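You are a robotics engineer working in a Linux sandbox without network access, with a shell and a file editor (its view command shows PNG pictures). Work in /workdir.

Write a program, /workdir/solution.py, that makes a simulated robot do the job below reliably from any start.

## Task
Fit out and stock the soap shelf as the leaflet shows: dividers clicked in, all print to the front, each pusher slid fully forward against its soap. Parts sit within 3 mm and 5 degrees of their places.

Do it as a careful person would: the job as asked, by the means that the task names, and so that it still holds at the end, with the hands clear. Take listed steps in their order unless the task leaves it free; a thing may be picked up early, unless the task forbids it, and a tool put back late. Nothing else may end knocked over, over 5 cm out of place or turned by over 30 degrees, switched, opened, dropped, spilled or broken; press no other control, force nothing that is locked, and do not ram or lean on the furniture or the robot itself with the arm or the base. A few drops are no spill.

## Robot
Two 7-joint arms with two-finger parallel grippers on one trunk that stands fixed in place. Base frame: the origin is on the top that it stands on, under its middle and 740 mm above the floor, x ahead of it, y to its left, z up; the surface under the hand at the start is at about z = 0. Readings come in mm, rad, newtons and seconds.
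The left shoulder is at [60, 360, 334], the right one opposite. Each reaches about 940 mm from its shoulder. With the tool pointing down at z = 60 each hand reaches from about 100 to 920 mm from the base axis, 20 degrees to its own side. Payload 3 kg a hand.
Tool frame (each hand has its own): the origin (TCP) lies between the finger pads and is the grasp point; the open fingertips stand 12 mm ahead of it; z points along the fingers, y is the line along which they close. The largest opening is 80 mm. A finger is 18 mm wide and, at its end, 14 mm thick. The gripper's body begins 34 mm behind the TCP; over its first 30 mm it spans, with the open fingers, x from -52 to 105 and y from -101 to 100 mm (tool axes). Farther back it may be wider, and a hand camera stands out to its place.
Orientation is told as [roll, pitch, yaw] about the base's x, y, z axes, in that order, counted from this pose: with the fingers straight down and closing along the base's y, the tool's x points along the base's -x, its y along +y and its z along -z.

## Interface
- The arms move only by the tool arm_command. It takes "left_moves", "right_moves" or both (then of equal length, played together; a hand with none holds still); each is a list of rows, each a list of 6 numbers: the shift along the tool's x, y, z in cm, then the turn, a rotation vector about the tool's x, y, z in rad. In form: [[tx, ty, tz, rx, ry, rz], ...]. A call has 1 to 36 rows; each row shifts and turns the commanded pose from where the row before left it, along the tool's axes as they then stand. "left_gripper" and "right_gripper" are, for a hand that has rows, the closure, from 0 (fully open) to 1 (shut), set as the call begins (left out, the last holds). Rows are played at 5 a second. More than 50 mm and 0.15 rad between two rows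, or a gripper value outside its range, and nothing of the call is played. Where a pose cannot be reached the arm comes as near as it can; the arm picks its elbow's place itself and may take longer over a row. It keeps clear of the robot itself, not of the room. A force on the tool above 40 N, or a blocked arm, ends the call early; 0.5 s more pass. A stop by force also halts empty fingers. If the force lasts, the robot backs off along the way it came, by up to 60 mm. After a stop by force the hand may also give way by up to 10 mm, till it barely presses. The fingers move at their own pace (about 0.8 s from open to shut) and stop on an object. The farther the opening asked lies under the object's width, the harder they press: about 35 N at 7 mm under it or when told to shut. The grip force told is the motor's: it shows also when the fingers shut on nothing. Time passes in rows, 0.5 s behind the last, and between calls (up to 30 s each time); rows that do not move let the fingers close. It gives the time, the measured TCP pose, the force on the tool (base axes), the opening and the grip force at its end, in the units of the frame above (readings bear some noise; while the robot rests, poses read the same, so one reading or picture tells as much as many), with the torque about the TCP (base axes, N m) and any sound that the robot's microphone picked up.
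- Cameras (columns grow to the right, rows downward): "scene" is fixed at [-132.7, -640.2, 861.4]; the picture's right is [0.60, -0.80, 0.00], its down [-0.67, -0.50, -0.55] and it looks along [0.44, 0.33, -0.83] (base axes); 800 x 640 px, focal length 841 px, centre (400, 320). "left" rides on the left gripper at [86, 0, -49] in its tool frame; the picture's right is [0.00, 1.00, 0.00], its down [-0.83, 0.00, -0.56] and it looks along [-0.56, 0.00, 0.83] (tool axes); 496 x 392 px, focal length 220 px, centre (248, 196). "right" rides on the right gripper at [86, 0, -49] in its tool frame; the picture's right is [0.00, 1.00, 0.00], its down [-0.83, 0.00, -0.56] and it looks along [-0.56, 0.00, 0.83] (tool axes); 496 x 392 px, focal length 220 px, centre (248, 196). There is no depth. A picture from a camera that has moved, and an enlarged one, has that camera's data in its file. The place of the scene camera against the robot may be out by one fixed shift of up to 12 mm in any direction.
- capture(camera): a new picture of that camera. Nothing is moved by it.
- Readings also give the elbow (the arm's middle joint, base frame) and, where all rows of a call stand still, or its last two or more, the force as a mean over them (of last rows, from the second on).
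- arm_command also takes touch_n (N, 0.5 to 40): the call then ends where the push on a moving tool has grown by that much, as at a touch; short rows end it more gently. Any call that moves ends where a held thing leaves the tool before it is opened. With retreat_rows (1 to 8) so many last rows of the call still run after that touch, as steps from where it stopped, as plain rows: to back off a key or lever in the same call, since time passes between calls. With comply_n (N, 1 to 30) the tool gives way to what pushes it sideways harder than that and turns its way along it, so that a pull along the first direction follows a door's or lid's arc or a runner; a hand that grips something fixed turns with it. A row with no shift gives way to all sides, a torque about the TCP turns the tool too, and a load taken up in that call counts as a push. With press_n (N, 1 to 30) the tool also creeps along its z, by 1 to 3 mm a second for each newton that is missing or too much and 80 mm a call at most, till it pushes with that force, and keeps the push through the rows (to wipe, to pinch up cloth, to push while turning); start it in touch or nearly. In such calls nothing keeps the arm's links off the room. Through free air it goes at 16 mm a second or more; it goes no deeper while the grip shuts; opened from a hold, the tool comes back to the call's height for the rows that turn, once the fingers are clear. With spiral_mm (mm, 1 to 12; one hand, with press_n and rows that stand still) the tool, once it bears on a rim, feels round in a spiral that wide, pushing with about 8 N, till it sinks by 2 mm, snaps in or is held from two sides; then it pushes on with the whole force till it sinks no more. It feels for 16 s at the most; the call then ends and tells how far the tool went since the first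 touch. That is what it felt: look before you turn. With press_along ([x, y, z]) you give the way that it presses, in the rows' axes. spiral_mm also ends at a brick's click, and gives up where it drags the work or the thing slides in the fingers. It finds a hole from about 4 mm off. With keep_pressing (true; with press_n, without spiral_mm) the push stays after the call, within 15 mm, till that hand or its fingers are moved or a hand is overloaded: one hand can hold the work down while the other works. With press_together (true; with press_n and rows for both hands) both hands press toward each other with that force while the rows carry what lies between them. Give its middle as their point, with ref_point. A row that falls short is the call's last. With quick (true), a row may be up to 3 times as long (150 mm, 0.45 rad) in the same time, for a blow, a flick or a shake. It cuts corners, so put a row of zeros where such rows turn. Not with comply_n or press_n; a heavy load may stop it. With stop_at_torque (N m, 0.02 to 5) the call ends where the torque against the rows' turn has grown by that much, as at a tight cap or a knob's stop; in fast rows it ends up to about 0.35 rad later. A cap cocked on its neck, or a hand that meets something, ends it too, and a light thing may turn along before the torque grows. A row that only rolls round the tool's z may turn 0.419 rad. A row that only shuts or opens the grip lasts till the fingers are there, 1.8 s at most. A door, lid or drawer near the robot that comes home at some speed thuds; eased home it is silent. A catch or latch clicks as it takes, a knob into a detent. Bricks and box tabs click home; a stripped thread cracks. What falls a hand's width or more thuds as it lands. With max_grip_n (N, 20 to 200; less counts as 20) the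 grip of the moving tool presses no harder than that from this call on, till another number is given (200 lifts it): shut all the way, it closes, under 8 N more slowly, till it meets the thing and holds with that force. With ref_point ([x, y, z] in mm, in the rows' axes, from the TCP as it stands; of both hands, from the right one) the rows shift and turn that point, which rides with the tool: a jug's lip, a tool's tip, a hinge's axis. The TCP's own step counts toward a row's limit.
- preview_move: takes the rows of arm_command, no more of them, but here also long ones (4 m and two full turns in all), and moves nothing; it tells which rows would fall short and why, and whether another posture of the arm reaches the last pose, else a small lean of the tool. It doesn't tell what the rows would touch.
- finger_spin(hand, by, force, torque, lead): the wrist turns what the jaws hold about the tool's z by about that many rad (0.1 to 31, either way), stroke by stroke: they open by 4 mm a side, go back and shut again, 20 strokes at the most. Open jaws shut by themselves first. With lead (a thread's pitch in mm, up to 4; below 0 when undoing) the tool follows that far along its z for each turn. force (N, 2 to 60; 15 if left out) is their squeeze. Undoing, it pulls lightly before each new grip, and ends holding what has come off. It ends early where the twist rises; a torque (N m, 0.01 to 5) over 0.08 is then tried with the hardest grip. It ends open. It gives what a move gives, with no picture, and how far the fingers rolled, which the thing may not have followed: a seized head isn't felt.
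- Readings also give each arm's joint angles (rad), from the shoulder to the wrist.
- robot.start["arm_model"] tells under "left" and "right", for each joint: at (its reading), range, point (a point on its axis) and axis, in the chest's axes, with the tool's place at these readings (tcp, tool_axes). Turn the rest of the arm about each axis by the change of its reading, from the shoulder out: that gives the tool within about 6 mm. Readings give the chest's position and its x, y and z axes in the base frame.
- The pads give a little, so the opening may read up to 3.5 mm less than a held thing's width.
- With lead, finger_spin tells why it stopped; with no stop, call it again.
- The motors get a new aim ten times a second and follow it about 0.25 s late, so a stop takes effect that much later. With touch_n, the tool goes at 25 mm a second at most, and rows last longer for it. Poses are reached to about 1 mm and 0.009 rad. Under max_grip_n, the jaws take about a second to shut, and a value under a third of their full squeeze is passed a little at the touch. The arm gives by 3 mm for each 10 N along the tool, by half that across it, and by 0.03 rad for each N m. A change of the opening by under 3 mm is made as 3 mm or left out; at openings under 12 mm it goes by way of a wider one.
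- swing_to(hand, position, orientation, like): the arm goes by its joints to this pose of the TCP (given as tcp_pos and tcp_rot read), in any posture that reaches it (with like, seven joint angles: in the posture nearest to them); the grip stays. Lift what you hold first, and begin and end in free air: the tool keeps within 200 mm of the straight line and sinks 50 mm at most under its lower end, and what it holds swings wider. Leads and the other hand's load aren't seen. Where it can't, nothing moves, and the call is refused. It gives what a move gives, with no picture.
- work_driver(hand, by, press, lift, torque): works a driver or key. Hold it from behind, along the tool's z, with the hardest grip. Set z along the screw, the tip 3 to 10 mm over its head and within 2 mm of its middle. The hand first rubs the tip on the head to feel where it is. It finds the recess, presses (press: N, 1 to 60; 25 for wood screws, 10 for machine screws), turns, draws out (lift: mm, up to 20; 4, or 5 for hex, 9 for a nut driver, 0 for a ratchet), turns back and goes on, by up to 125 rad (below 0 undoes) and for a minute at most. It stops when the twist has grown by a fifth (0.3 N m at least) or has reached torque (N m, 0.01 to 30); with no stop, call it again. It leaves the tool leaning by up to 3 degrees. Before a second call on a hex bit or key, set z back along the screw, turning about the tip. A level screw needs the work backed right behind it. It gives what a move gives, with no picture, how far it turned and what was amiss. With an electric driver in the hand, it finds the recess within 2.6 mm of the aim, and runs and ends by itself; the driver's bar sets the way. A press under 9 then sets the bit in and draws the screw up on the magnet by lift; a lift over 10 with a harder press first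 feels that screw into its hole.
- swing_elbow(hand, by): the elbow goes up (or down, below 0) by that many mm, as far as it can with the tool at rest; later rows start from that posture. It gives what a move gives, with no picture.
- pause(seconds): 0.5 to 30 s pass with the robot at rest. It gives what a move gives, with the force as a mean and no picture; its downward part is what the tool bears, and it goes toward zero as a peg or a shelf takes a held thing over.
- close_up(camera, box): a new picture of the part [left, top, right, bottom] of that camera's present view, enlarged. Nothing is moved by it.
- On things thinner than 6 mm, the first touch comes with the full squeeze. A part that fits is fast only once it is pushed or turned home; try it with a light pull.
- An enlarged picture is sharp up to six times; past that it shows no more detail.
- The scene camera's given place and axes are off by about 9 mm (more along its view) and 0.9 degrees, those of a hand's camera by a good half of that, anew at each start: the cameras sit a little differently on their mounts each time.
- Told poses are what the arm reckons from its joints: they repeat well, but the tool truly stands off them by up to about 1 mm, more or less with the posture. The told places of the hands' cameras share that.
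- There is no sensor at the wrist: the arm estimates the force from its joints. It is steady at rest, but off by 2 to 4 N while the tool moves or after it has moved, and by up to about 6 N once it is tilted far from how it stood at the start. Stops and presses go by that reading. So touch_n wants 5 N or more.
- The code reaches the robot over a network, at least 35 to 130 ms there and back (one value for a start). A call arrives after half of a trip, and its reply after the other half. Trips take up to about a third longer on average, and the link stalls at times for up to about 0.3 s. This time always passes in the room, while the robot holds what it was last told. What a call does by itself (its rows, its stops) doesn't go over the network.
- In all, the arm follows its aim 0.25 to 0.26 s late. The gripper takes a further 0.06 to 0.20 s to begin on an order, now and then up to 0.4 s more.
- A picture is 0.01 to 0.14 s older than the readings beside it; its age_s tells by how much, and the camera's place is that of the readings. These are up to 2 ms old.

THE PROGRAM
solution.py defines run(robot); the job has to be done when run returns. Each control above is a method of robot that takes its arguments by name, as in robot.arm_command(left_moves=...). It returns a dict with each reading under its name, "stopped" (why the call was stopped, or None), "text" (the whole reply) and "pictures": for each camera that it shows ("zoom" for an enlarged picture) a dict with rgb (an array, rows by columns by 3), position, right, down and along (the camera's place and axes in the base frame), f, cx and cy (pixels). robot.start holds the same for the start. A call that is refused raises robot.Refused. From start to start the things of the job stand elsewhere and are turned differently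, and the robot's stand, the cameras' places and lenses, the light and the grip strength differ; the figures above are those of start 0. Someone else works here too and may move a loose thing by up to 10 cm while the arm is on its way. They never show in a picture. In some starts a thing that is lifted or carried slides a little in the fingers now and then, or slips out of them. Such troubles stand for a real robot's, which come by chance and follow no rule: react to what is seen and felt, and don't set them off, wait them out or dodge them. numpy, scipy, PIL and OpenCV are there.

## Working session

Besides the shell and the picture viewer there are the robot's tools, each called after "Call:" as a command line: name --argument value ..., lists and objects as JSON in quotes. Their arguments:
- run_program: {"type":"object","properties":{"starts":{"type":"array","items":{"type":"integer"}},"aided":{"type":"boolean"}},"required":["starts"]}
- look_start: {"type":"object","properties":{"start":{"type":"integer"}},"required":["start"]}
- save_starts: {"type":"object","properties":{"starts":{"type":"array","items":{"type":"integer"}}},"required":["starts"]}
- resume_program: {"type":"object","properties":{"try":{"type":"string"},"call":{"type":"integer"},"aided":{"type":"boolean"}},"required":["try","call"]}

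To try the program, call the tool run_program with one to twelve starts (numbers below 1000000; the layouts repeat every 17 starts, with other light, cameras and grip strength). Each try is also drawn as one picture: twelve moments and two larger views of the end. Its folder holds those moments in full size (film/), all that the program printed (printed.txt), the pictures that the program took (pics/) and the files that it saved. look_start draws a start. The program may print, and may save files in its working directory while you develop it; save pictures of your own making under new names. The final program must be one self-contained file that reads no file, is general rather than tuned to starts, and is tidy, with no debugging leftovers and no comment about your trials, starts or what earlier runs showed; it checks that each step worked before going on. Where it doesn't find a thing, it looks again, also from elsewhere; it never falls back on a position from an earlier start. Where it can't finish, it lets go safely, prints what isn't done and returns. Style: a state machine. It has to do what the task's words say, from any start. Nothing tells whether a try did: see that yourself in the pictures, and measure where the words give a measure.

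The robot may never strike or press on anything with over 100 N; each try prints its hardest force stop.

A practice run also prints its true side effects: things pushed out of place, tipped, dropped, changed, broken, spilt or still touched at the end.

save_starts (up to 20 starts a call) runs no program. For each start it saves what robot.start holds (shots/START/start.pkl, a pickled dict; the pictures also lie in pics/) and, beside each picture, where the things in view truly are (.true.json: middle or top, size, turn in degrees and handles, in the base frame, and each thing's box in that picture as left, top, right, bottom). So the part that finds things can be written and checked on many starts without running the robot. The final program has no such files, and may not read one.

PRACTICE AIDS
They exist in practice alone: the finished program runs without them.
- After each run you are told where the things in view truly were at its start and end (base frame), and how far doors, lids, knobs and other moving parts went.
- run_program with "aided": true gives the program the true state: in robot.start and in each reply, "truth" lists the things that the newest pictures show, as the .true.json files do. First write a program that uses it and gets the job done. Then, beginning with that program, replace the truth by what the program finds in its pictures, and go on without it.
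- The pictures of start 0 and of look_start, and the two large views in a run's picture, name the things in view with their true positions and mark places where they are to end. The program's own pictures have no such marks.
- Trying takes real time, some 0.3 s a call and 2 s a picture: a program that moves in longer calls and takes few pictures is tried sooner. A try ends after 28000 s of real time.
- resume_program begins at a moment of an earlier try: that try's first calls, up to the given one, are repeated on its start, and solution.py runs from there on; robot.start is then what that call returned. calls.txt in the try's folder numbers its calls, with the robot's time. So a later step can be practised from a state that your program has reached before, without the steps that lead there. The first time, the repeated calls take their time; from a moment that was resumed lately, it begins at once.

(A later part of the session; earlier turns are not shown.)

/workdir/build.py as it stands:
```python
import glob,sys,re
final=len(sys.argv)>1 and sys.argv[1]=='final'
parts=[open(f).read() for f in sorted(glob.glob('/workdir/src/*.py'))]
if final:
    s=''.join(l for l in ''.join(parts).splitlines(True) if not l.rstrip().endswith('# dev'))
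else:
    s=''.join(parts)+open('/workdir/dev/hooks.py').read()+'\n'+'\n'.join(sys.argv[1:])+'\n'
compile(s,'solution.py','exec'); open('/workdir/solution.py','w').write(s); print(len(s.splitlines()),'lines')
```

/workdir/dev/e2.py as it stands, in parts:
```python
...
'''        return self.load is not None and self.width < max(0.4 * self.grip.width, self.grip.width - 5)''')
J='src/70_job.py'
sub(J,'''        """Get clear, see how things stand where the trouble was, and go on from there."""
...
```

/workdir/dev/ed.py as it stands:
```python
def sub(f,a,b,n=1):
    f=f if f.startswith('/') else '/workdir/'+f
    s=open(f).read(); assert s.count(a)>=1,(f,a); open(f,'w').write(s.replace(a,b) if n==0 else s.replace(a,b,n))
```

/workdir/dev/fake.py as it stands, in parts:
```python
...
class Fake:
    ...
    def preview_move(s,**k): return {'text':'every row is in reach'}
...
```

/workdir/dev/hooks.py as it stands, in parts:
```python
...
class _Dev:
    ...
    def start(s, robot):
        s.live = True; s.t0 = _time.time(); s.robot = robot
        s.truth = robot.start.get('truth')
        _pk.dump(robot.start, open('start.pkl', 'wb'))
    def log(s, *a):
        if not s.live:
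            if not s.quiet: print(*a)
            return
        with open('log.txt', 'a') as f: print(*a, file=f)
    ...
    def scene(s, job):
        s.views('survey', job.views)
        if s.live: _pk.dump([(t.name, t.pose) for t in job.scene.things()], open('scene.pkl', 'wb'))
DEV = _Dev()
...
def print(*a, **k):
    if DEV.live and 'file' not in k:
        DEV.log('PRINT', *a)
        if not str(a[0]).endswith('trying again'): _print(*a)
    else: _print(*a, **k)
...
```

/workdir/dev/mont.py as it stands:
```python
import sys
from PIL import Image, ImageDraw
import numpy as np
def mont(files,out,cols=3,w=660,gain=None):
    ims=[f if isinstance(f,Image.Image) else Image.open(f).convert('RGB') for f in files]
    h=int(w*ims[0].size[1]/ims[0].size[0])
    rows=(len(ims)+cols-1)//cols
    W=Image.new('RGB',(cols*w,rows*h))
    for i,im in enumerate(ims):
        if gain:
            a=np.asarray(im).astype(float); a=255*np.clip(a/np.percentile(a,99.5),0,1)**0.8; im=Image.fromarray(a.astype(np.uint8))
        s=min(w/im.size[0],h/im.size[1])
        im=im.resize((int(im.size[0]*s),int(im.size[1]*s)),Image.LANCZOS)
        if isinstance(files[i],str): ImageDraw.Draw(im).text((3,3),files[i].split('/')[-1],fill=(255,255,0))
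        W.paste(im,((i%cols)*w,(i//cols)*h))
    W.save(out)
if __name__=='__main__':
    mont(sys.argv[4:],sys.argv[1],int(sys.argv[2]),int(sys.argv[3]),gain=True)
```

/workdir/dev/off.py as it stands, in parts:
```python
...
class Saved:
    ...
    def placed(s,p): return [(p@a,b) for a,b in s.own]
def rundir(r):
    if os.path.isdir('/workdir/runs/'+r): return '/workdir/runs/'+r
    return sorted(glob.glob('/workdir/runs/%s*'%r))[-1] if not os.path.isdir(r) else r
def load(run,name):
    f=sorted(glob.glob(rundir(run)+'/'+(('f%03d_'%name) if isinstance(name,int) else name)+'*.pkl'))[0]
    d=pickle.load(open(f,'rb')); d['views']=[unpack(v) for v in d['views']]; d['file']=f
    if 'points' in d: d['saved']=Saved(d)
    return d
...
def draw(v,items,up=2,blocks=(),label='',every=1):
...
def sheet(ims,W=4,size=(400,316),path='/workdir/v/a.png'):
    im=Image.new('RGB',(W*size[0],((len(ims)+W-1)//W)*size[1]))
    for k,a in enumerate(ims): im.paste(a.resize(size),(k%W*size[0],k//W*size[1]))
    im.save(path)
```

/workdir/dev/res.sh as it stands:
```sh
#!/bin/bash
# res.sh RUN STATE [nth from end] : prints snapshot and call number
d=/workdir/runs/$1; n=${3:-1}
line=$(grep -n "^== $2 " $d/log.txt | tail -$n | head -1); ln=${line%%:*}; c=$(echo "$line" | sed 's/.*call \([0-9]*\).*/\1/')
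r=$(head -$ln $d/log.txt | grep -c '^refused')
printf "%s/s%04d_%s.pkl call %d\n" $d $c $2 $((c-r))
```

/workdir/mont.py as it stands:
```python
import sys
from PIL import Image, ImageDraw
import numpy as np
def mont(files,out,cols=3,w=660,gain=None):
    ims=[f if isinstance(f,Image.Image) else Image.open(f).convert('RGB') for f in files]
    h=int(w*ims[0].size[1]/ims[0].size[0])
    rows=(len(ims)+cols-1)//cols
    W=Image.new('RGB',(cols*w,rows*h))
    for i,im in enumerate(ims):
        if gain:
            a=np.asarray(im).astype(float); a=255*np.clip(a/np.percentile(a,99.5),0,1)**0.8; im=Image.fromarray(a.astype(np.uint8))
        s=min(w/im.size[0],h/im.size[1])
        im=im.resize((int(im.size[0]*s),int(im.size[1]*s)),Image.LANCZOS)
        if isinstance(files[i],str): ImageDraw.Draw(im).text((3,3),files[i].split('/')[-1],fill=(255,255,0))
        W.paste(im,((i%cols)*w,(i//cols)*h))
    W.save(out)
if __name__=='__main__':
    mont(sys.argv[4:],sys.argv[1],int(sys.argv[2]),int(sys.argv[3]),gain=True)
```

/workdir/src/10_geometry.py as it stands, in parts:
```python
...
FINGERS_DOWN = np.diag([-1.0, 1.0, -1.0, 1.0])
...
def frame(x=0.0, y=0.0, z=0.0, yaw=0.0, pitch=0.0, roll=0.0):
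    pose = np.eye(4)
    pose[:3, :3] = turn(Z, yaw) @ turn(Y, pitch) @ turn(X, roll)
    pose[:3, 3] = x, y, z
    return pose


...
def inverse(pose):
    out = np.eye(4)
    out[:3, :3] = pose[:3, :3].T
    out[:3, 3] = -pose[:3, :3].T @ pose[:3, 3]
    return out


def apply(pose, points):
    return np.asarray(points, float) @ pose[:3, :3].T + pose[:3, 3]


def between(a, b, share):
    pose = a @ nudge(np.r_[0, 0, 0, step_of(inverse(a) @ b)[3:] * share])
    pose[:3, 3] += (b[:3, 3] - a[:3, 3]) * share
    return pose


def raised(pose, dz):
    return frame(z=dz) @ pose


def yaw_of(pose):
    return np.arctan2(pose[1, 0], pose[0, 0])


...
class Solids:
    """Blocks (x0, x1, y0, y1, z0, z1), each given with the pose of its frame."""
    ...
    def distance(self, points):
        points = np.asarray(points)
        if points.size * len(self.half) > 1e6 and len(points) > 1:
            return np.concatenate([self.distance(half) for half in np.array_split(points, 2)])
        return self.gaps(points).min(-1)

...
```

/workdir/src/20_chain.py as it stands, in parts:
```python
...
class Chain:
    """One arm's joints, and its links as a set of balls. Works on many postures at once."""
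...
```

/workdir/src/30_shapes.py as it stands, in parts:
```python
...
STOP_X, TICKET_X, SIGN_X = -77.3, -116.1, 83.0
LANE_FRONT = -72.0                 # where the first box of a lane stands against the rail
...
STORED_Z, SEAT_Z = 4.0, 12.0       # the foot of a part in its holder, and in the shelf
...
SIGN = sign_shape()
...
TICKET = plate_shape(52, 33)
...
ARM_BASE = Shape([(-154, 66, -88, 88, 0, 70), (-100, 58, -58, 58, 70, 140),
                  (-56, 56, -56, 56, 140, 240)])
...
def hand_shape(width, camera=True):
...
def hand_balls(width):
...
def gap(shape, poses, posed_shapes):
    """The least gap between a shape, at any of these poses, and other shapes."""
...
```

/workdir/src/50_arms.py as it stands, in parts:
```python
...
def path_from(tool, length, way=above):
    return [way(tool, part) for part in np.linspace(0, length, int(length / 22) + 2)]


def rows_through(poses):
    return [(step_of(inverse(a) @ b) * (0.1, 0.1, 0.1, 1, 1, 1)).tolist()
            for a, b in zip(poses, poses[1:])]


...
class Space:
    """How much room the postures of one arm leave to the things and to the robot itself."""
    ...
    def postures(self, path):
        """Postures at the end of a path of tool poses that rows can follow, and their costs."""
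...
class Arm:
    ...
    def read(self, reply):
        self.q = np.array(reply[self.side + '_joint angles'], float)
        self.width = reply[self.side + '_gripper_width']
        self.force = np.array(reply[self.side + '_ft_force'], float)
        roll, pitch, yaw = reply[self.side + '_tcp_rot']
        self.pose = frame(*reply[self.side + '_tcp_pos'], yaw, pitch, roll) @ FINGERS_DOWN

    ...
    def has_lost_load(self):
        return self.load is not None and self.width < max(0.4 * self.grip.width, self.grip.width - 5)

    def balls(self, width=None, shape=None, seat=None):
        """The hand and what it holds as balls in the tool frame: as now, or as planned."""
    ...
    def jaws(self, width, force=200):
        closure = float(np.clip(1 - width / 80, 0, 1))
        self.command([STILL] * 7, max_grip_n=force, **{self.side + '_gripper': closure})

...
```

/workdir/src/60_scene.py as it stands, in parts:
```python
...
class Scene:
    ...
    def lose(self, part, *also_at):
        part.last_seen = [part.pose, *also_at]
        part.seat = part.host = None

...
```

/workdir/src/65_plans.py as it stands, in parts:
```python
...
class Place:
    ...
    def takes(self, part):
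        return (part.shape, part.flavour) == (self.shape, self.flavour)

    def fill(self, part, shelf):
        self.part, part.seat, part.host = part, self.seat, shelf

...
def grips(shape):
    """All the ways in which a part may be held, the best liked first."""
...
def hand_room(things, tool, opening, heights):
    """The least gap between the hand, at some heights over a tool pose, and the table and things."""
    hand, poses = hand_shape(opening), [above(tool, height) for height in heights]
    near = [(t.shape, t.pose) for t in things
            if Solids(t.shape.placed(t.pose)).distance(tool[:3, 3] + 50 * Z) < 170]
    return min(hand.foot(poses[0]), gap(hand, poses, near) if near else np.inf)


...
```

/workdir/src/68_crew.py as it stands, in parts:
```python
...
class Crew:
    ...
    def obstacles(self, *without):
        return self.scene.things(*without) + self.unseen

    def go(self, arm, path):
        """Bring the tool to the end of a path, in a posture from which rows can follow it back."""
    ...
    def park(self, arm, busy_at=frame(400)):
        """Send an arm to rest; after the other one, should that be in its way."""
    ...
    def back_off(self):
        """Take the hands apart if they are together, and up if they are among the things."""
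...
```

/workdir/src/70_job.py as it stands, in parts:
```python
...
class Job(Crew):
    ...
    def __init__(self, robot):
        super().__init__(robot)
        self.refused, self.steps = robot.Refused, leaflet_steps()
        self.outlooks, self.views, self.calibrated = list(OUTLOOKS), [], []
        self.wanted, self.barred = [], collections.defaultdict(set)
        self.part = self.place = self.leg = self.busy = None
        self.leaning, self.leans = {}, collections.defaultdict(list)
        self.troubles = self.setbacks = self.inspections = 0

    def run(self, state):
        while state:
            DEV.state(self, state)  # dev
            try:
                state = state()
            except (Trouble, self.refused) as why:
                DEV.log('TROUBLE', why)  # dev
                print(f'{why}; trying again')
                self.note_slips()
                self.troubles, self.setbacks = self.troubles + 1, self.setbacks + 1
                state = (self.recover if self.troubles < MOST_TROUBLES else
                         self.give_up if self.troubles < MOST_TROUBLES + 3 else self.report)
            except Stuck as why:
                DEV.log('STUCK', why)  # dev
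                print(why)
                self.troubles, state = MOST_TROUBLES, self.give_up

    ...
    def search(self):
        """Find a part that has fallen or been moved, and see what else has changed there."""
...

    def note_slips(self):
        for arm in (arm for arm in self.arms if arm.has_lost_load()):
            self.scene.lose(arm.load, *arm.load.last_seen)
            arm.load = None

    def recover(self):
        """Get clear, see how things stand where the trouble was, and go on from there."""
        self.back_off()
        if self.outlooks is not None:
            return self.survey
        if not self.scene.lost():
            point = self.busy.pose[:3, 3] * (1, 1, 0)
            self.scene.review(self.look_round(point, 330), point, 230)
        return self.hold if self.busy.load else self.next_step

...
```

```bash
cd /workdir/dev && cat > e3.py <<'EOF'
from ed import sub
J='src/70_job.py'
sub(J,'''                self.note_slips()
                self.troubles''','''                self.troubles''')
sub(J,'''    def note_slips(self):
        for arm in (arm for arm in self.arms if arm.has_lost_load()):
            self.scene.lose(arm.load, *arm.load.last_seen)
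            arm.load = None

''','''    def get_clear(self):
        """Open the fingers from which a part has slipped, and back off."""
        for arm in (arm for arm in self.arms if arm.has_lost_load()):
            self.scene.lose(arm.load, *arm.load.last_seen)
            arm.load = None
            arm.jaws(arm.grip.loose)
        self.back_off()

''')
sub(J,'''go on from there."""
        self.back_off()
''','''go on from there."""
        self.get_clear()
''')
sub(J,'''        self.back_off()
        for arm in (arm for arm in self.arms if arm.load):
''','''        self.get_clear()
        for arm in (arm for arm in self.arms if arm.load):
''')
EOF
python3 e3.py; export OMP_NUM_THREADS=1 OPENBLAS_NUM_THREADS=1; (python3 t9.py 0 2 3 7 12 > /tmp/a.txt 2>&1 &  python3 t9.py 4 6 15 1 > /tmp/b.txt 2>&1; wait); cat /tmp/a.txt /tmp/b.txt | cut -c1-330
```

```text
0 54s hops 133 
    rose soap: ['r Z/x o17 l-12 a0 4.2 low50', 'r Z/x o17 l-12 a0 0.8'] 2s
    rose ticket: ['r Z/Y o13 l-5 a6 3.4', 'r Z/Y o13 l-5 a6 2.8'] 18s
    ocean ticket: ['r Z/y o9 l10 a0 2.7', 'r Z/y o9 l10 a0 5.4 low61'] 9s
    lemon ticket: ['r Z/y o5 l17 a0 1.4', 'r Z/y o5 l17 a0 4.7 s6'] 9s
2 57s hops 149 
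    rose ticket: ['r Z/Y o13 l-10 a0 3.5', 'r Z/Y o13 l-10 a0 2.7'] 18s
    ocean ticket: ['r Z/y o9 l10 a0 2.7 low62', 'r Z/y o9 l10 a0 5.5 low61'] 10s
    lemon ticket: ['r Z/y o5 l0 a0 2.2', 'r Z/y o5 l0 a0 5.8 s6'] 10s
3 55s hops 142 
    rose ticket: ['r Z/Y o13 l-10 a0 3.5 low62', 'r Z/Y o13 l-10 a0 2.7'] 18s
    ocean ticket: ['r Z/y o9 l10 a0 3.0 low62', 'r Z/y o9 l10 a0 5.5 low61'] 9s
    lemon ticket: ['r Z/y o5 l0 a0 1.0', 'r Z/y o5 l0 a0 5.8 s6'] 8s
7 53s hops 140 
    rose ticket: ['r Z/Y o13 l-10 a0 4.3', 'r Z/Y o13 l-10 a0 2.7'] 15s
    ocean ticket: ['r Z/y o9 l10 a0 15.7 low62', 'r Z/y o9 l10 a0 5.4 low61'] 10s
    lemon ticket: ['r Z/y o5 l10 a0 2.7', 'r Z/y o5 l10 a0 5.1 s6'] 9s
12 64s hops 133 
    rose ticket: ['r Z/Y o13 l-10 a0 3.4', 'r Z/Y o13 l-10 a0 2.7'] 16s
    ocean ticket: ['r Z/y o9 l10 a0 4.3 low62', 'r Z/y o9 l10 a0 5.4 low61'] 9s
    lemon ticket: ['r Z/y o5 l0 a0 2.4', 'r Z/y o5 l0 a0 5.8 s6'] 9s
4 134s hops 193 
    front stop: ['r Z/x o10 l36 a0 2.0', 'r Z/x o10 l36 a0 7.0'] 5s
    rose ticket: ['r Z/Y o9 l-10 a0 3.2 low62', 'r Z/Y o9 l-10 a0 3.2'] 18s
    ocean ticket: ['r Z/y o9 l-26 a0 4.1', 'l x/Z o13 l0 a0 0.0', 'r X/y o13 l0 a9 0.0', 'l Z/y o5 l0 a6 13.1 s6 low31', 'l Z/y o5 l0 a6 11.9 s6 low61'] 25s
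    lemon ticket: ['r Z/y o5 l0 a6 3.6', 'r Z/y o5 l0 a6 11.6 s6 low31'] 14s
6 143s hops 201 
    front stop: ['r Z/x o10 l36 a0 5.7', 'r Z/x o10 l36 a0 7.0'] 6s
    ocean soap: ['NOWAY approach', 'l Z/X o17 l-12 a0 5.9 low50', 'l Z/X o17 l-12 a0 2.2'] 11s
    ocean soap: ['l Z/y o17 l12 a0 2.1', 'r z/X o24 l0 a0 0.0', 'l Z/X o17 l0 a0 0.8', 'l Z/X o17 l0 a0 0.8'] 8s
    rose ticket: ['r Z/Y o13 l-10 a0 4.2 low62', 'r Z/Y o13 l-10 a0 3.0'] 18s
    ocean ticket: ['r Z/x o9 l-26 a0 0.5', 'l Y/Z o13 l0 a0 0.0', 'NOWAY hand_over', 'l Y/z o13 l0 a0 0.0', 'r y/x o13 l0 a8 0.0', 'l Z/y o5 l0 a6 13.1 s6 low31', 'l Z/y o5 l0 a6 11.9 s6 low61'] 34s
    lemon ticket: ['r Z/y o5 l0 a6 2.9', 'r Z/y o5 l0 a6 11.6 s6 low31'] 13s
15 39s hops 130 
    front stop: ['NOWAY approach', 'r Z/X o21 l0 a-11 0.0', 'r Z/X o21 l0 a-11 0.8'] 1s
1 35s hops 135 
    rose soap: ['r Z/x o17 l12 a0 2.1 low50', 'r Z/x o17 l12 a0 0.8'] 2s
    ocean ticket: ['r Z/y o5 l5 a0 7.9 low32', 'r Z/y o5 l5 a0 3.0'] 7s
```

```bash
cd /workdir && dev/res.sh 043_start106 straighten 1; grep -an "^== straighten" runs/043_start106/log.txt | head -2; dev/res.sh 043_start106 straighten 14; cat > /tmp/scr.py <<'EOF'
def scr(job):
    sc=job.scene; shelf=sc.shelf.pose
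    part=[p for p in sc.parts if p.name=='ocean ticket'][0]
    arm=job.arms[0]; side=1
    top=shelf@part.seat@frame(30,30,200)@FINGERS_DOWN@frame(yaw=np.pi)
    job.park(arm.other,top); arm.jaws(0)
    DEV.log('went',job.go(arm,[top]),arm.q,arm.other.q)
    things=job.obstacles(part); bases=[(t.shape,t.pose) for t in things if t.shape is ARM_BASE]
    for lean,roll,yaw,ys in itertools.product((0.07,0.15,0.3),(0,0.15,0.3,-0.15,-0.3),(0,0.25,0.5,-0.25),(0,15)):
        end=shelf@part.seat@frame(0,ys,part.shape.height,0,-lean,roll)@frame(9,0,7,np.pi+yaw)@FINGERS_DOWN
        room=min(hand_room(things,p,0,(0,20,45)) for p in (end,frame(8)@end))
        if room<1: continue
        text=arm.robot.preview_move(left_moves=rows_through([arm.pose,raised(end,70),raised(end,35),end]))['text']
        sp=Space(arm,things,arm.balls()); q,c=sp.postures(path_from(end,75))
        DEV.log('CAND',lean,roll,yaw,ys,'room %.0f gap %.0f cost %.1f'%(room,gap(hand_shape(0),[end],bases),c.min(initial=99)),text[:150].replace('left hand would fall short:','').replace("the arm would meet the robot's",''))
DEV.opts['script']=scr
EOF
```

```text
/workdir/runs/043_start106/s2284_straighten.pkl call 2136
1267:== straighten  call 1378 t=2272 real=1448
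1325:== straighten  call 1463 t=2378 real=1488
/workdir/runs/043_start106/s1463_straighten.pkl call 1439
```

```bash
cd /workdir && python3 - <<'EOF'
s=open('/tmp/scr.py').read()
s=s.replace("    part=[p","""    for step in job.steps[:7]:
        for pl in step:
            pl.fill(next(p for p in sc.parts+sc.pushers if pl.takes(p) and p not in [x.part for st in job.steps for x in st]),sc.shelf)
    for b in sc.boxes: b.seat[0,3]=LANE_FRONT + (16 if b.seat[0, 3] < -30 else 48)
    part=[p""")
open('/tmp/scr.py','w').write(s)
EOF
python3 build.py "$(cat /tmp/scr.py)"
```

```text
2764 lines
```

Call:
run_program --starts '[106]' --aided true

```text
start 106: the program ran to its end; ended at 140 s after 125 calls; force stops 0; side effects: none; picture: runs/044_start106/film.png
truly, at the start (base frame, mm): front stop middle [273.0, -568.0, 27.0], turned -94.0 degrees; rose soap ticket middle [193.0, -563.0, 21.0], turned -94.0 degrees; rose soap box middle [94.0, -22.0, 44.0], turned -69.0 degrees; rose soap box middle [448.0, -151.0, 44.0], turned 131.0 degrees; front stop middle [313.0, -571.0, 27.0], turned -94.0 degrees; lemon soap ticket middle [233.0, -566.0, 21.0], turned -94.0 degrees; lemon soap box middle [282.0, 248.0, 44.0], turned 13.0 degrees; front stop middle [353.0, -574.0, 27.0], turned -94.0 degrees; ocean soap ticket middle [153.0, -560.0, 21.0], turned -94.0 degrees; ocean soap box middle [410.0, 244.0, 44.0], turned 101.0 degrees; offer sign middle [423.0, 81.0, 82.0], turned -97.0 degrees; divider middle [343.0, -366.0, 30.0], turned -99.0 degrees; divider middle [338.0, -401.0, 30.0], turned -99.0 degrees; divider middle [332.0, -437.0, 30.0], turned -99.0 degrees; divider middle [327.0, -472.0, 30.0], turned -99.0 degrees; leaflet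 middle [600.0, -186.0, 133.0], turned -93.0 degrees
truly, at the end (base frame, mm): front stop middle [273.0, -568.0, 27.0], turned -94.0 degrees; rose soap ticket middle [193.0, -563.0, 21.0], turned -94.0 degrees; rose soap box middle [94.0, -22.0, 44.0], turned -69.0 degrees; rose soap box middle [448.0, -151.0, 44.0], turned 131.0 degrees; front stop middle [313.0, -571.0, 27.0], turned -94.0 degrees; lemon soap ticket middle [233.0, -566.0, 21.0], turned -94.0 degrees; lemon soap box middle [174.0, 104.0, 44.0], turned -87.0 degrees; lemon soap box middle [282.0, 248.0, 44.0], turned 13.0 degrees; front stop middle [353.0, -574.0, 27.0], turned -94.0 degrees; ocean soap ticket middle [153.0, -560.0, 21.0], turned -94.0 degrees; ocean soap box middle [197.0, 178.0, 44.0], turned -162.0 degrees; ocean soap box middle [410.0, 244.0, 44.0], turned 101.0 degrees; offer sign middle [423.0, 81.0, 82.0], turned -97.0 degrees; divider middle [343.0, -366.0, 30.0], turned -99.0 degrees; divider middle [338.0, -401.0, 30.0], turned -99.0 degrees; divider middle [332.0, -437.0, 30.0], turned -99.0 degrees
truly, parts that move: right pusher slides from 0 (shut) to 118 (open) mm: -0 at the start, -0 to -0 on the way, -0 at the end
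```

```bash
cd /workdir && grep -aE "CAND|went" runs/044_start106/log.txt | sed 's/no clear posture reaches the last pose from here/NONE/; s/another posture of the arm reaches the last pose/OTHER/' | cut -c1-130
```

```text
went True [ 1.33  0.34 -0.02  1.94  0.01  0.87 -1.83] [ 0.71 -0.74 -1.15  2.17 -0.68  1.38  0.36]
CAND 0.07 0 0 0 room 1 gap 26 cost 99.0  row 3 (row 3:  body; short by 6.0 mm and 0.0 rad; no clear posture reaches the last pose 
CAND 0.07 0 0 15 room 1 gap 28 cost 2.1 every row is in reach
CAND 0.15 0 0 0 room 7 gap 21 cost 99.0  row 3 (row 3:  body; short by 32.0 mm and 0.0 rad; no clear posture reaches the last pose
CAND 0.15 0 0 15 room 3 gap 23 cost 99.0  row 3 (row 3:  body; short by 28.0 mm and 0.0 rad; no clear posture reaches the last pos
CAND 0.15 0 0.25 0 room 5 gap 19 cost 99.0  row 2, 3 (row 2:  body; short by 26.0 mm and 0.0 rad; no clear posture reaches the las
CAND 0.15 0.15 0 0 room 4 gap 13 cost 99.0  row 1, 2, 3 (row 1: the arm would meet the other arm; short by 8.0 mm and 0.017 rad; n
CAND 0.15 0.15 0 15 room 2 gap 19 cost 99.0  row 3 (row 3:  body; short by 36.0 mm and 0.0 rad; no clear posture reaches the last 
CAND 0.15 0.15 0.25 0 room 5 gap 15 cost 99.0  row 1, 2, 3 (row 1: the arm would meet the other arm; short by 11.0 mm and 0.035 ra
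CAND 0.15 0.15 0.25 15 room 1 gap 20 cost 99.0  row 2, 3 (row 2:  body; short by 9.0 mm and 0.0 rad; no clear posture reaches the 
CAND 0.15 0.3 0.25 0 room 2 gap 12 cost 99.0  row 1, 2, 3 (row 1: the arm would meet the other arm; short by 22.0 mm and 0.087 rad
CAND 0.15 0.3 0.25 15 room 2 gap 16 cost 99.0  row 1, 2, 3 (row 1: the arm would meet the other arm; short by 26.0 mm and 0.122 ra
CAND 0.15 0.3 -0.25 0 room 1 gap 9 cost 99.0  row 1, 2, 3 (row 1: the arm would meet the other arm; short by 33.0 mm and 0.14 rad;
CAND 0.15 -0.15 0 0 room 3 gap 22 cost 2.1  row 3 (row 3:  body; short by 23.0 mm and 0.0 rad; no clear posture reaches the last p
CAND 0.3 0 0 0 room 9 gap 11 cost 99.0  row 1, 2, 3 (row 1: the arm would meet the other arm; short by 3.0 mm and 0.017 rad; no cl
CAND 0.3 0 0 15 room 3 gap 14 cost 99.0  row 2, 3 (row 2:  body; short by 23.0 mm and 0.0 rad; no clear posture reaches the last p
CAND 0.3 0 0.25 0 room 7 gap 7 cost 99.0  row 2, 3 (row 2: the arm would meet the other arm; short by 35.0 mm and 0.0 rad; no clea
CAND 0.3 0 0.25 15 room 3 gap 13 cost 99.0  row 2, 3 (row 2:  body; short by 12.0 mm and 0.0 rad; no clear posture reaches the las
CAND 0.3 0 0.5 0 room 2 gap 9 cost 99.0  row 2, 3 (row 2: the arm would meet the other arm; short by 34.0 mm and 0.0 rad; no clear
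CAND 0.3 0.15 0 0 room 2 gap 5 cost 99.0  row 1, 2, 3 (row 1: the arm would meet the other arm; short by 19.0 mm and 0.07 rad; no 
CAND 0.3 0.15 0 15 room 2 gap 9 cost 99.0  row 1, 2, 3 (row 1: the arm would meet the other arm; short by 10.0 mm and 0.035 rad; n
CAND 0.3 0.15 0.25 0 room 4 gap 4 cost 99.0  row 1, 2, 3 (row 1: the arm would meet the other arm; short by 19.0 mm and 0.087 rad;
CAND 0.3 0.15 0.25 15 room 4 gap 10 cost 99.0  row 1, 2, 3 (row 1: the arm would meet the other arm; short by 10.0 mm and 0.052 ra
CAND 0.3 0.15 0.5 0 room 4 gap 4 cost 99.0  row 1, 2, 3 (row 1: the arm would meet the other arm; short by 18.0 mm and 0.122 rad; 
CAND 0.3 0.3 0 0 room 1 gap 1 cost 99.0  row 1, 2, 3 (row 1: the arm would meet the other arm; short by 38.0 mm and 0.157 rad; no 
CAND 0.3 0.3 0 15 room 2 gap 7 cost 99.0  row 1, 2, 3 (row 1: the arm would meet the other arm; short by 28.0 mm and 0.122 rad; no
CAND 0.3 0.3 0.25 0 room 1 gap 1 cost 99.0  row 1, 2, 3 (row 1: the arm would meet the other arm; short by 37.0 mm and 0.192 rad; 
CAND 0.3 0.3 0.25 15 room 4 gap 6 cost 99.0  row 1, 2, 3 (row 1: the arm would meet the other arm; short by 29.0 mm and 0.157 rad;
CAND 0.3 -0.15 0 0 room 5 gap 12 cost 99.0  row 2, 3 (row 2:  body; short by 19.0 mm and 0.0 rad; no clear posture reaches the las
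CAND 0.3 -0.15 0 15 room 1 gap 12 cost 99.0  row 2, 3 (row 2:  body; short by 16.0 mm and 0.0 rad; no clear posture reaches the la
CAND 0.3 -0.15 0.25 0 room 9 gap 13 cost 99.0  row 2, 3 (row 2:  body; short by 31.0 mm and 0.0 rad; no clear posture reaches the 
CAND 0.3 -0.15 0.25 15 room 3 gap 17 cost 99.0 every row is in reach
CAND 0.3 -0.15 0.5 0 room 2 gap 13 cost 99.0  row 2, 3 (row 2:  body; short by 28.0 mm and 0.0 rad; no clear posture reaches the l
CAND 0.3 -0.3 0.25 0 room 2 gap 16 cost 2.2 every row is in reach
CAND 0.3 -0.3 0.25 15 room 2 gap 22 cost 1.0 every row is in reach
```

```bash
cd /workdir && cat > /tmp/scr2.py <<'EOF'
def scr(job):
    import re
    rng=np.random.default_rng(0); data=[]
    for arm,sy in ((job.arms[0],-1),(job.arms[1],1)):
        top=frame(300,200*sy,260)@FINGERS_DOWN@frame(yaw=sy*np.pi/2)
        job.park(arm.other,top); arm.jaws(30)
        DEV.log('went',job.go(arm,[top]),arm.q,arm.other.q)
        for k in range(330):
            b=rng.uniform(0.15,1.9); way=np.array([np.cos(b),-sy*np.sin(b),0]); z=rng.uniform(15,110)
            rot=frame(0,0,0,0,*rng.normal(0,0.2,2))@frame(yaw=rng.uniform(-2.6,2.6)+yaw_of(top@FINGERS_DOWN))@FINGERS_DOWN
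            at=lambda d: frame(*(np.array([60,360*sy,z])+way*d))@rot
            poses=[arm.pose,between(arm.pose,at(250),0.5),at(250),at(70)]
            text=arm.robot.preview_move(**{arm.side+'_moves':rows_through(poses)})['text']
            m=re.search(r'fall short: row 3 \(row 3: ([^;]*); short by ([\d.]+) mm and ([\d.]+) rad',text)
            if m: data.append((arm.side,m[1],at(70+float(m[2])),way,float(m[3]),arm.other.q,text))
        job.park(arm)
    _pk.dump(data,open('edge.pkl','wb')); DEV.log('N',len(data))
DEV.opts['script']=scr
EOF
python3 build.py "$(cat /tmp/scr2.py)"
```

```text
2762 lines
```

Call:
run_program --starts '[106]' --aided true

```text
start 106: the program ran to its end; ended at 248 s after 768 calls; force stops 0; side effects: none; picture: runs/045_start106/film.png
truly, at the start (base frame, mm): front stop middle [273.0, -568.0, 27.0], turned -94.0 degrees; rose soap ticket middle [193.0, -563.0, 21.0], turned -94.0 degrees; rose soap box middle [94.0, -22.0, 44.0], turned -69.0 degrees; rose soap box middle [448.0, -151.0, 44.0], turned 131.0 degrees; front stop middle [313.0, -571.0, 27.0], turned -94.0 degrees; lemon soap ticket middle [233.0, -566.0, 21.0], turned -94.0 degrees; lemon soap box middle [282.0, 248.0, 44.0], turned 13.0 degrees; front stop middle [353.0, -574.0, 27.0], turned -94.0 degrees; ocean soap ticket middle [153.0, -560.0, 21.0], turned -94.0 degrees; ocean soap box middle [410.0, 244.0, 44.0], turned 101.0 degrees; offer sign middle [423.0, 81.0, 82.0], turned -97.0 degrees; divider middle [343.0, -366.0, 30.0], turned -99.0 degrees; divider middle [338.0, -401.0, 30.0], turned -99.0 degrees; divider middle [332.0, -437.0, 30.0], turned -99.0 degrees; divider middle [327.0, -472.0, 30.0], turned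 -99.0 degrees; leaflet middle [600.0, -186.0, 133.0], turned -93.0 degrees
truly, at the end (base frame, mm): front stop middle [273.0, -568.0, 27.0], turned -94.0 degrees; rose soap ticket middle [193.0, -563.0, 21.0], turned -94.0 degrees; rose soap box middle [94.0, -22.0, 44.0], turned -69.0 degrees; rose soap box middle [448.0, -151.0, 44.0], turned 131.0 degrees; front stop middle [313.0, -571.0, 27.0], turned -94.0 degrees; lemon soap ticket middle [233.0, -566.0, 21.0], turned -94.0 degrees; lemon soap box middle [174.0, 104.0, 44.0], turned -87.0 degrees; lemon soap box middle [282.0, 248.0, 44.0], turned 13.0 degrees; front stop middle [353.0, -574.0, 27.0], turned -94.0 degrees; ocean soap ticket middle [153.0, -560.0, 21.0], turned -94.0 degrees; ocean soap box middle [197.0, 178.0, 44.0], turned -162.0 degrees; ocean soap box middle [410.0, 244.0, 44.0], turned 101.0 degrees; offer sign middle [423.0, 81.0, 82.0], turned -97.0 degrees; divider middle [343.0, -366.0, 30.0], turned -99.0 degrees; divider middle [338.0, -401.0, 30.0], turned -99.0 degrees; divider middle [332.0, -437.0, 30.0], turned -99.0 degrees
truly, parts that move: right pusher slides from 0 (shut) to 118 (open) mm: -0 at the start, -0 to -0 on the way, -0 at the end
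```

```bash
cd /workdir/dev && cat > t65.py <<'EOF'
from off import *
D=pickle.load(open('/workdir/runs/045_start106/edge.pkl','rb')); print(len(D),collections.Counter((d[0],d[1]) for d in D))
D=[d for d in D if d[4]<0.01 and 'meet' in d[1]]
hand=hand_shape(30); out=[]
for side,why,pose,way,ang,oq,text in D:
    by=-360 if side=='left' else 360
    base=(ARM_BASE,frame(60,by))
    g=gap(hand,[pose],[base]); b=hand_balls(30); c=apply(pose,b[:,:3])
    d=Solids(ARM_BASE.placed(base[1])).distance(c)-b[:,3]
    out.append((side=='left','body' in why,g,d.min(),d.argmin(),*(c[d.argmin()]-(60,by,0))))
out=np.array(out)
for body in (1,0):
    o=out[out[:,1]==body]; print(body,len(o),'gap',np.percentile(o[:,2],(2,10,25,50,75,90,98)),'balls',np.percentile(o[:,3],(2,10,25,50,75,90,98)))
    for k in np.unique(o[:,4]): m=o[:,4]==k; print('   ball',k,m.sum(),np.percentile(o[m,3],(5,50,95)),np.percentile(o[m,2],(5,50,95)))
EOF
python3 t65.py
```

```text
425 Counter({('right', "the arm would meet the robot's body"): 181, ('left', "the arm would meet the robot's body"): 164, ('left', 'the arm would meet the other arm'): 43, ('right', 'the arm would meet the other arm'): 35, ('right', 'joint 7 at its end (1 is at the shoulder)'): 2})
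1 345 gap [-1.86  6.29 13.95 21.64 29.64 35.25 42.12] balls [-3.83 10.73 18.37 25.94 33.48 40.58 45.82]
   ball 0.0 85 [ 8.8  27.22 44.81] [ 1.23 19.39 36.47]
   ball 1.0 1 [20.83 20.83 20.83] [22.5 22.5 22.5]
   ball 4.0 89 [10.82 28.19 45.37] [ 2.8  21.75 38.19]
   ball 5.0 103 [-5.26 19.81 34.45] [-0.75 20.41 35.49]
   ball 7.0 44 [11.48 28.77 39.6 ] [10.3  26.72 42.38]
   ball 8.0 7 [ 7.28 23.26 36.49] [ 7.19 24.54 33.71]
   ball 9.0 1 [16.49 16.49 16.49] [16.36 16.36 16.36]
   ball 10.0 5 [17.5 31.9 42.6] [15.91 23.84 31.87]
   ball 11.0 5 [14.58 22.03 32.45] [13.93 20.   30.63]
   ball 12.0 1 [29.21 29.21 29.21] [26.2 26.2 26.2]
   ball 13.0 4 [27.33 32.8  41.35] [19.03 23.7  28.6 ]
0 78 gap [-11.8    0.07  15.07  28.87  37.14  48.29  60.05] balls [-14.69   0.32  18.44  30.78  40.74  51.62  68.87]
   ball 0.0 12 [16.59 40.08 64.71] [ 8.7  27.67 54.39]
   ball 4.0 10 [-2.14 33.09 47.66] [-8.61 21.84 41.14]
   ball 5.0 30 [-15.16  20.07  47.76] [-12.18  20.14  48.04]
   ball 7.0 19 [25.36 34.08 56.4 ] [22.86 32.97 56.77]
   ball 10.0 3 [16.17 43.75 82.78] [14.51 31.29 87.32]
   ball 13.0 4 [18.21 32.51 39.66] [19.68 22.03 39.55]
```

```bash
cd /workdir/dev && cat > t66.py <<'EOF'
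from off import *
from scipy.optimize import least_squares
D=pickle.load(open('/workdir/runs/045_start106/edge.pkl','rb'))
D=[d for d in D if d[4]<0.01 and 'body' in d[1]]
P=np.array([frame(-60,360 if d[0]=='left' else -360)@d[2] for d in D]); S=np.array([1 if d[0]=='left' else -1 for d in D])
def model(p,nh):
    H=p[:4*nh].reshape(-1,4); B=p[4*nh:].reshape(-1,4)
    c=np.einsum('nij,kj->nki',P[:,:3,:3],H[:,:3])+P[:,None,:3,3]
    c[:,:,1]*=S[:,None]
    return (np.linalg.norm(c[:,:,None]-B[:,:3],axis=3)-H[:,3,None]-B[:,3]).reshape(len(P),-1)
H=np.array([(0,-75,-66,38),(0,75,-66,38),(0,0,-66,40),(91,0,-67,32),(0,-22,0,20),(0,22,0,20),(-30,0,-66,30),(0,0,-130,50)],float)
for B in (np.array([(0,0,60,100),(-80,0,50,90),(0,0,150,80)],float),np.array([(0,0,40,100),(-80,0,50,90),(0,0,150,80),(0,0,90,90),(0,0,220,80)],float)):
    p0=np.r_[H.ravel(),B.ravel()]; p=p0
    for T in (4,2,1,0.3):
        def f(p):
            m=model(p,len(H)); return np.r_[-T*np.log(np.exp(-(m-m.min(1,keepdims=True))/T).sum(1))+m.min(1),(p-p0)*0.08]
        p=least_squares(f,p,loss='soft_l1').x
    m=model(p,len(H)); print(np.percentile(m.min(1),(2,10,25,50,75,90,98))); print(p.reshape(-1,4).round()); print(np.bincount(m.argmin(1),minlength=m.shape[1]).reshape(len(H),-1))
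print(np.percentile([float(d[6].split('short by ')[1].split()[0]) for d in D],(0,25,50,75,100)))
EOF
python3 t66.py
```

```text
[-6.75 -3.19 -1.59  0.04  1.3   2.83 10.84]
[[  -0.  -78.  -60.   35.]
 [   1.   77.  -62.   36.]
 [  -0.   -0.  -66.   40.]
 [  93.   -1.  -69.   26.]
 [   0.  -22.   -0.   20.]
 [  -5.   24.    1.   26.]
 [ -13.   -1.  -62.   51.]
 [   1.  -58. -114.   46.]
 [   5.    8.   73.   90.]
 [ -68.    7.   74.   91.]
 [   6.    8.  123.   90.]]
[[13  1 60]
 [24  1 73]
 [ 0  0  0]
 [17  3 75]
 [ 0  0  0]
 [ 1  0  1]
 [15  0 39]
 [ 0  0 22]]
[-6.46 -3.32 -1.44  0.02  1.41  2.66  6.51]
[[  -0.  -78.  -61.   37.]
 [   0.   78.  -59.   37.]
 [   0.    0.  -66.   40.]
 [  92.   -1.  -69.   28.]
 [   5.  -19.   -5.   11.]
 [  14.   12.   -1.   17.]
 [ -17.   -2.  -63.   49.]
 [   1.  -57. -114.   48.]
 [  42.   19.  -16.   91.]
 [ -65.    6.   77.   89.]
 [   6.    8.  123.   87.]
 [   4.    8.   80.   88.]
 [  -4.    0.  220.   76.]]
[[ 2  1 60 13  0]
 [ 8  1 69 19  0]
 [ 0  0  0  0  0]
 [ 2  3 75 16  0]
 [ 0  0  0  0  0]
 [ 2  0  1  0  0]
 [ 2  0 40 12  0]
 [ 0  0 19  0  0]]
[ 52.  98. 122. 137. 179.]
```

```bash
cd /workdir/dev && cat > t67.py <<'EOF'
from off import *
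D=pickle.load(open('/workdir/runs/045_start106/edge.pkl','rb'))
for kind in ('body','other'):
  E=[d for d in D if d[4]<0.01 and kind in d[1]]
  P=np.array([frame(-60,360 if d[0]=='left' else -360)@d[2] for d in E]); S=np.array([1 if d[0]=='left' else -1 for d in E])
  b=hand_balls(30)
  c=np.einsum('nij,kj->nki',P[:,:3,:3],b[:,:3])+P[:,None,:3,3]; c[:,:,1]*=S[:,None]
  rel=c-np.stack([np.clip(c[...,0],-70,0),0*c[...,0],np.clip(c[...,2],70,300)],-1); rel[...,0]=np.where(c[...,2]>120,c[...,0],rel[...,0])
  g=np.linalg.norm(rel,axis=2)-b[:,3]; k=g.argmin(1)
  print(kind,np.percentile(g.min(1),(2,10,25,50,75,90,98)))
  for j in np.unique(k):
    m=k==j; z=c[m,j,2]; v=g[m,j]
    print('  ',j,b[j],m.sum(),np.percentile(v,(5,25,50,75,95)),'by z',[round(float(np.median(v[(z>a)&(z<a+30)]))) for a in range(50,230,30) if ((z>a)&(z<a+30)).any()], 'by side',[round(float(np.median(v[S[m]==s]))) for s in (1,-1) if (S[m]==s).any()])
EOF
python3 t67.py
```

```text
body [ 83.94  89.78  94.45 101.84 105.58 108.15 111.49]
   0 [  0. -72. -66.  32.] 81 [ 95.85 102.79 104.79 106.86 108.71] by z [105, 105, 106, 105, 97] by side [102, 105]
   4 [  0.  72. -66.  32.] 76 [ 94.2  101.04 103.8  106.48 109.39] by z [107, 104, 105, 104, 98] by side [103, 105]
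   5 [ 91.   0. -67.  31.] 113 [ 84.38  89.88  92.97  95.23 105.92] by z [96, 94, 93, 90, 69, 75] by side [92, 93]
   7 [-36.   0. -66.  24.] 49 [ 98.07 101.24 103.69 106.24 109.3 ] by z [109, 103, 104, 105, 88] by side [103, 104]
   10 [   0.   60. -130.   30.] 17 [ 93.96 100.45 103.03 108.69 111.94] by z [108, 101, 103, 95] by side [103, 90]
   13 [   0.  -60. -130.   30.] 9 [ 89.09 101.21 105.1  110.53 111.56] by z [104, 111, 101, 90] by side [105]
other [ 56.72  71.29  92.72 102.04 108.68 120.01 139.13]
   0 [  0. -72. -66.  32.] 10 [ 91.73  98.38 102.71 115.46 120.75] by z [101, 119, 103, 89] by side [102, 103]
   4 [  0.  72. -66.  32.] 11 [ 71.26  99.96 103.48 108.68 113.35] by z [103, 107, 109, 103, 71] by side [103]
   5 [ 91.   0. -67.  31.] 28 [ 56.37  72.53  92.3   99.4  116.09] by z [97, 96, 101, 87, 58] by side [92, 94]
   7 [-36.   0. -66.  24.] 17 [ 99.29 102.33 106.27 110.05 118.16] by z [107, 106, 104] by side [104, 107]
   10 [   0.   60. -130.   30.] 4 [ 90.08  96.58 101.3  118.83 156.09] by z [99] by side [103, 88]
   13 [   0.  -60. -130.   30.] 8 [ 92.17  98.   117.47 137.38 139.19] by z [137, 115] by side [100, 130]
```

```bash
cd /workdir/dev && cat > t68.py <<'EOF'
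from off import *
for f in sorted(glob.glob('/workdir/runs/04[0-3]*/start.pkl'))[::2]:
    s=pickle.load(open(f,'rb')); print(f.split('/')[-2],s['chest position'],np.array(s['chest axes'])[0],Chain(s,'left').shoulder,Chain(s,'right').shoulder)
EOF
python3 t68.py; cd ..; for f in runs/0[34]*; do s=${f##*start}; if [ $((s%17)) = 4 -o $((s%17)) = 6 ]; then echo $f $(grep -ac preview $f/log.txt) $(grep -a "VERDICT" $f/log.txt | cut -c1-150); fi; done
```

```text
040_start34 [-0.1, 0.0, 334.0] [1. 0. 0.] [ 59.76 360.02 334.  ] [  60.04 -359.98  334.  ]
040_start36 [-0.1, 0.3, 334.0] [1. 0. 0.] [ 59.76 360.32 334.  ] [  60.04 -359.68  334.  ]
040_start42 [0.0, 0.1, 333.9] [1. 0. 0.] [ 59.86 360.12 333.9 ] [  60.14 -359.88  333.9 ]
040_start45 [0.2, 0.1, 334.0] [1. 0. 0.] [ 60.2 360.1 334. ] [  60.2 -359.9  334. ]
040_start48 [0.1, 0.0, 333.9] [1. 0. 0.] [ 59.96 360.02 333.9 ] [  60.24 -359.98  333.9 ]
041_start52 [0.3, -0.1, 334.1] [1. 0. 0.] [ 60.3 359.9 334.1] [  60.3 -360.1  334.1]
041_start54 [0.1, -0.1, 334.0] [1. 0. 0.] [ 59.96 359.92 334.  ] [  60.24 -360.08  334.  ]
041_start64 [0.1, 0.1, 333.9] [1. 0. 0.] [ 59.96 360.12 333.9 ] [  60.24 -359.88  333.9 ]
042_start64 [0.1, 0.1, 333.9] [1. 0. 0.] [ 59.96 360.12 333.9 ] [  60.24 -359.88  333.9 ]
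042_start67 [-0.1, -0.1, 334.1] [1. 0. 0.] [ 59.9 359.9 334.1] [  59.9 -360.1  334.1]
042_start69 [0.1, 0.0, 334.1] [1. 0. 0.] [ 60.1 360.  334.1] [  60.1 -360.   334.1]
042_start72 [-0.0, -0.1, 334.1] [1. 0. 0.] [ 59.86 359.92 334.1 ] [  60.14 -360.08  334.1 ]
043_start100 [0.1, -0.0, 334.0] [1. 0. 0.] [ 59.96 360.02 334.  ] [  60.24 -359.98  334.  ]
043_start102 [-0.1, 0.1, 334.1] [1. 0. 0.] [ 59.76 360.12 334.1 ] [  60.04 -359.88  334.1 ]
043_start104 [0.1, 0.1, 333.8] [1. 0. 0.] [ 59.96 360.12 333.8 ] [  60.24 -359.88  333.8 ]
043_start106 [0.0, -0.0, 333.8] [1. 0. 0.] [ 59.86 360.02 333.8 ] [  60.14 -359.98  333.8 ]
runs/030_start4 94 VERDICT ['divider [ 2.6 -0.1 0. ] tilt 0 yaw 1', 'divider [ 3.4 -0.1 0. ] tilt 0 yaw 1', 'front stop ?', 'front stop [ 2.6 -0.9 0. ] tilt 0 yaw 1',
runs/030_start6 39 VERDICT ['divider ?', 'rose ticket [ 1.4 -0.6 -0.5] tilt 8 yaw 0', 'ocean ticket [ 2.4 17.4 7.5] tilt 21 yaw -3', 'lemon ticket ?', 'sign ?']
runs/031_start4 0
runs/038_start4 0 VERDICT ['divider ?']
runs/038_start6 0 VERDICT ['divider ?', 'front stop [-1.2 0.5 0. ] tilt 4 yaw 0']
runs/042_start72 0 VERDICT ['divider ?', 'front stop ?', 'first rose soap ?', 'first lemon soap ?', 'first ocean soap ?', 'second rose soap ?', 'second lemon soap ?', 's
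runs/042_start74 0 VERDICT ['front stop ?', 'front stop ?', 'front stop ?', 'second ocean soap ?', 'ocean ticket [-1.7 -1.1 -0.5] tilt 8 yaw 0', 'lemon ticket [ 1. -1.1
runs/043_start106 40 VERDICT ['divider ?', 'ocean ticket [ 0.1 0.2 -0.5] tilt 8 yaw -0']
runs/044_start106 0
runs/045_start106 0
```

```bash
cd /workdir/dev && cat > t69.py <<'EOF'
from off import *
from scipy.optimize import least_squares
D=pickle.load(open('/workdir/runs/045_start106/edge.pkl','rb'))
E=[d for d in D if d[4]<0.01 and 'body' in d[1]]
P=np.array([d[2] for d in E])
def g(p,P=P,full=False):
    H=np.array([(0,p[3],-p[4],p[5]),(0,-p[3],-p[4],p[5]),(92,0,-69,p[6]),(p[7],0,-62,p[8]),(0,58,-114,p[9]),(0,-58,-114,p[9])])
    c=np.einsum('nij,kj->nki',P[:,:3,:3],H[:,:3])+P[:,None,:3,3]
    d=np.sqrt((c[...,0]-p[0])**2+(abs(c[...,1])-p[1])**2+np.maximum(c[...,2]-p[2],0)**2)-H[:,3]-90
    return d if full else d.min(1)
p0=np.array([65,352,125,78,61,36,27,-15,50,40.])
p=least_squares(lambda p:np.r_[g(p),(p-p0)*.1],p0,loss='soft_l1').x
print(p,np.percentile(g(p),(2,10,25,50,75,90,98)))
for q in (p0,np.array([60,360,125,78,61,45,35,-15,58,48.]),np.array([65,352,999,78,61,36,27,-15,50,30.])): print(np.percentile(g(q),(2,10,25,50,75,90,98)))
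import re
shelf=frame(300.5,-199.5); seat=frame(TICKET_X,-66,SEAT_Z)
for l in open('/workdir/runs/044_start106/log.txt'):
    if l.startswith('CAND'):
        lean,roll,yaw,ys=map(float,l.split()[1:5]); end=shelf@seat@frame(0,ys,33,0,-lean,roll)@frame(9,0,7,np.pi+yaw)@FINGERS_DOWN
        v=g(p,end[None])[0]
        if v>-8 or 'every' in l: print(l[:70].strip(),v.round(1))
gr=[x for x in grips(TICKET) if x.label=='Z/y o5 l0 a6'][0]
print(g(p,(shelf@seat@frame(z=6)@gr.tool)[None],True))
EOF
python3 t69.py
```

```text
[ 65.44 352.59 125.17  78.02  57.35  34.22  26.2    1.97  64.09  45.68] [-6.78 -3.85 -1.77  0.05  1.39  2.68  3.96]
[-7.99 -4.6  -2.71 -0.98  0.57  2.69  8.16]
[-9.41 -5.51 -3.45 -1.51  0.56  2.68  8.02]
[-16.29  -7.37  -4.23  -2.    -0.33   1.32  12.6 ]
CAND 0.07 0 0 0 room 1 gap 26 cost 99.0  row 3 (row 3:  body; short by -6.0
CAND 0.07 0 0 15 room 1 gap 28 cost 2.1 every row is in reach -1.8
CAND 0.15 0 0.25 0 room 5 gap 19 cost 99.0  row 2, 3 (row 2:  body; sh -6.0
CAND 0.15 0.15 0.25 15 room 1 gap 20 cost 99.0  row 2, 3 (row 2:  body -3.1
CAND 0.15 -0.15 0 0 room 3 gap 22 cost 2.1  row 3 (row 3:  body; short -7.6
CAND 0.3 -0.15 0.25 15 room 3 gap 17 cost 99.0 every row is in reach -4.2
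CAND 0.3 -0.15 0.5 0 room 2 gap 13 cost 99.0  row 2, 3 (row 2:  body; -7.2
CAND 0.3 -0.3 0.25 0 room 2 gap 16 cost 2.2 every row is in reach -1.4
CAND 0.3 -0.3 0.25 15 room 2 gap 22 cost 1.0 every row is in reach 6.8
[[  1.07  82.84 117.59  -0.15   0.9   61.45]]
```

```bash
cd /workdir/dev && cat > t70.py <<'EOF'
from off import *
import re
ims=[]
for run,picks in (('043_start107',(0,2,9,10,14)),('043_start106',(0,))):
    L=open(rundir(run)+'/log.txt',errors='replace').read()
    E=re.findall(r'fit (\d+) lean sign.*\n +LEAN sign (\S+) mm true (\S+)',L)
    for k in picks:
        n,est,true=E[k]; d=load(run,int(n)); v=d['views'][0]
        rel=apply(inverse(d['guess']),v.pose[:3,3])
        ims.append(draw(v,[(SIGN,d['guess'])],up=1,label='%s est %s true %s cam %s'%(run,est,true,rel.round()),every=6)); print(v.rgb.shape)
sheet(ims,3,(530,420))
EOF
python3 t70.py
```

```text
(392, 496, 3)
(392, 496, 3)
(392, 496, 3)
(392, 496, 3)
(392, 496, 3)
(392, 496, 3)
```

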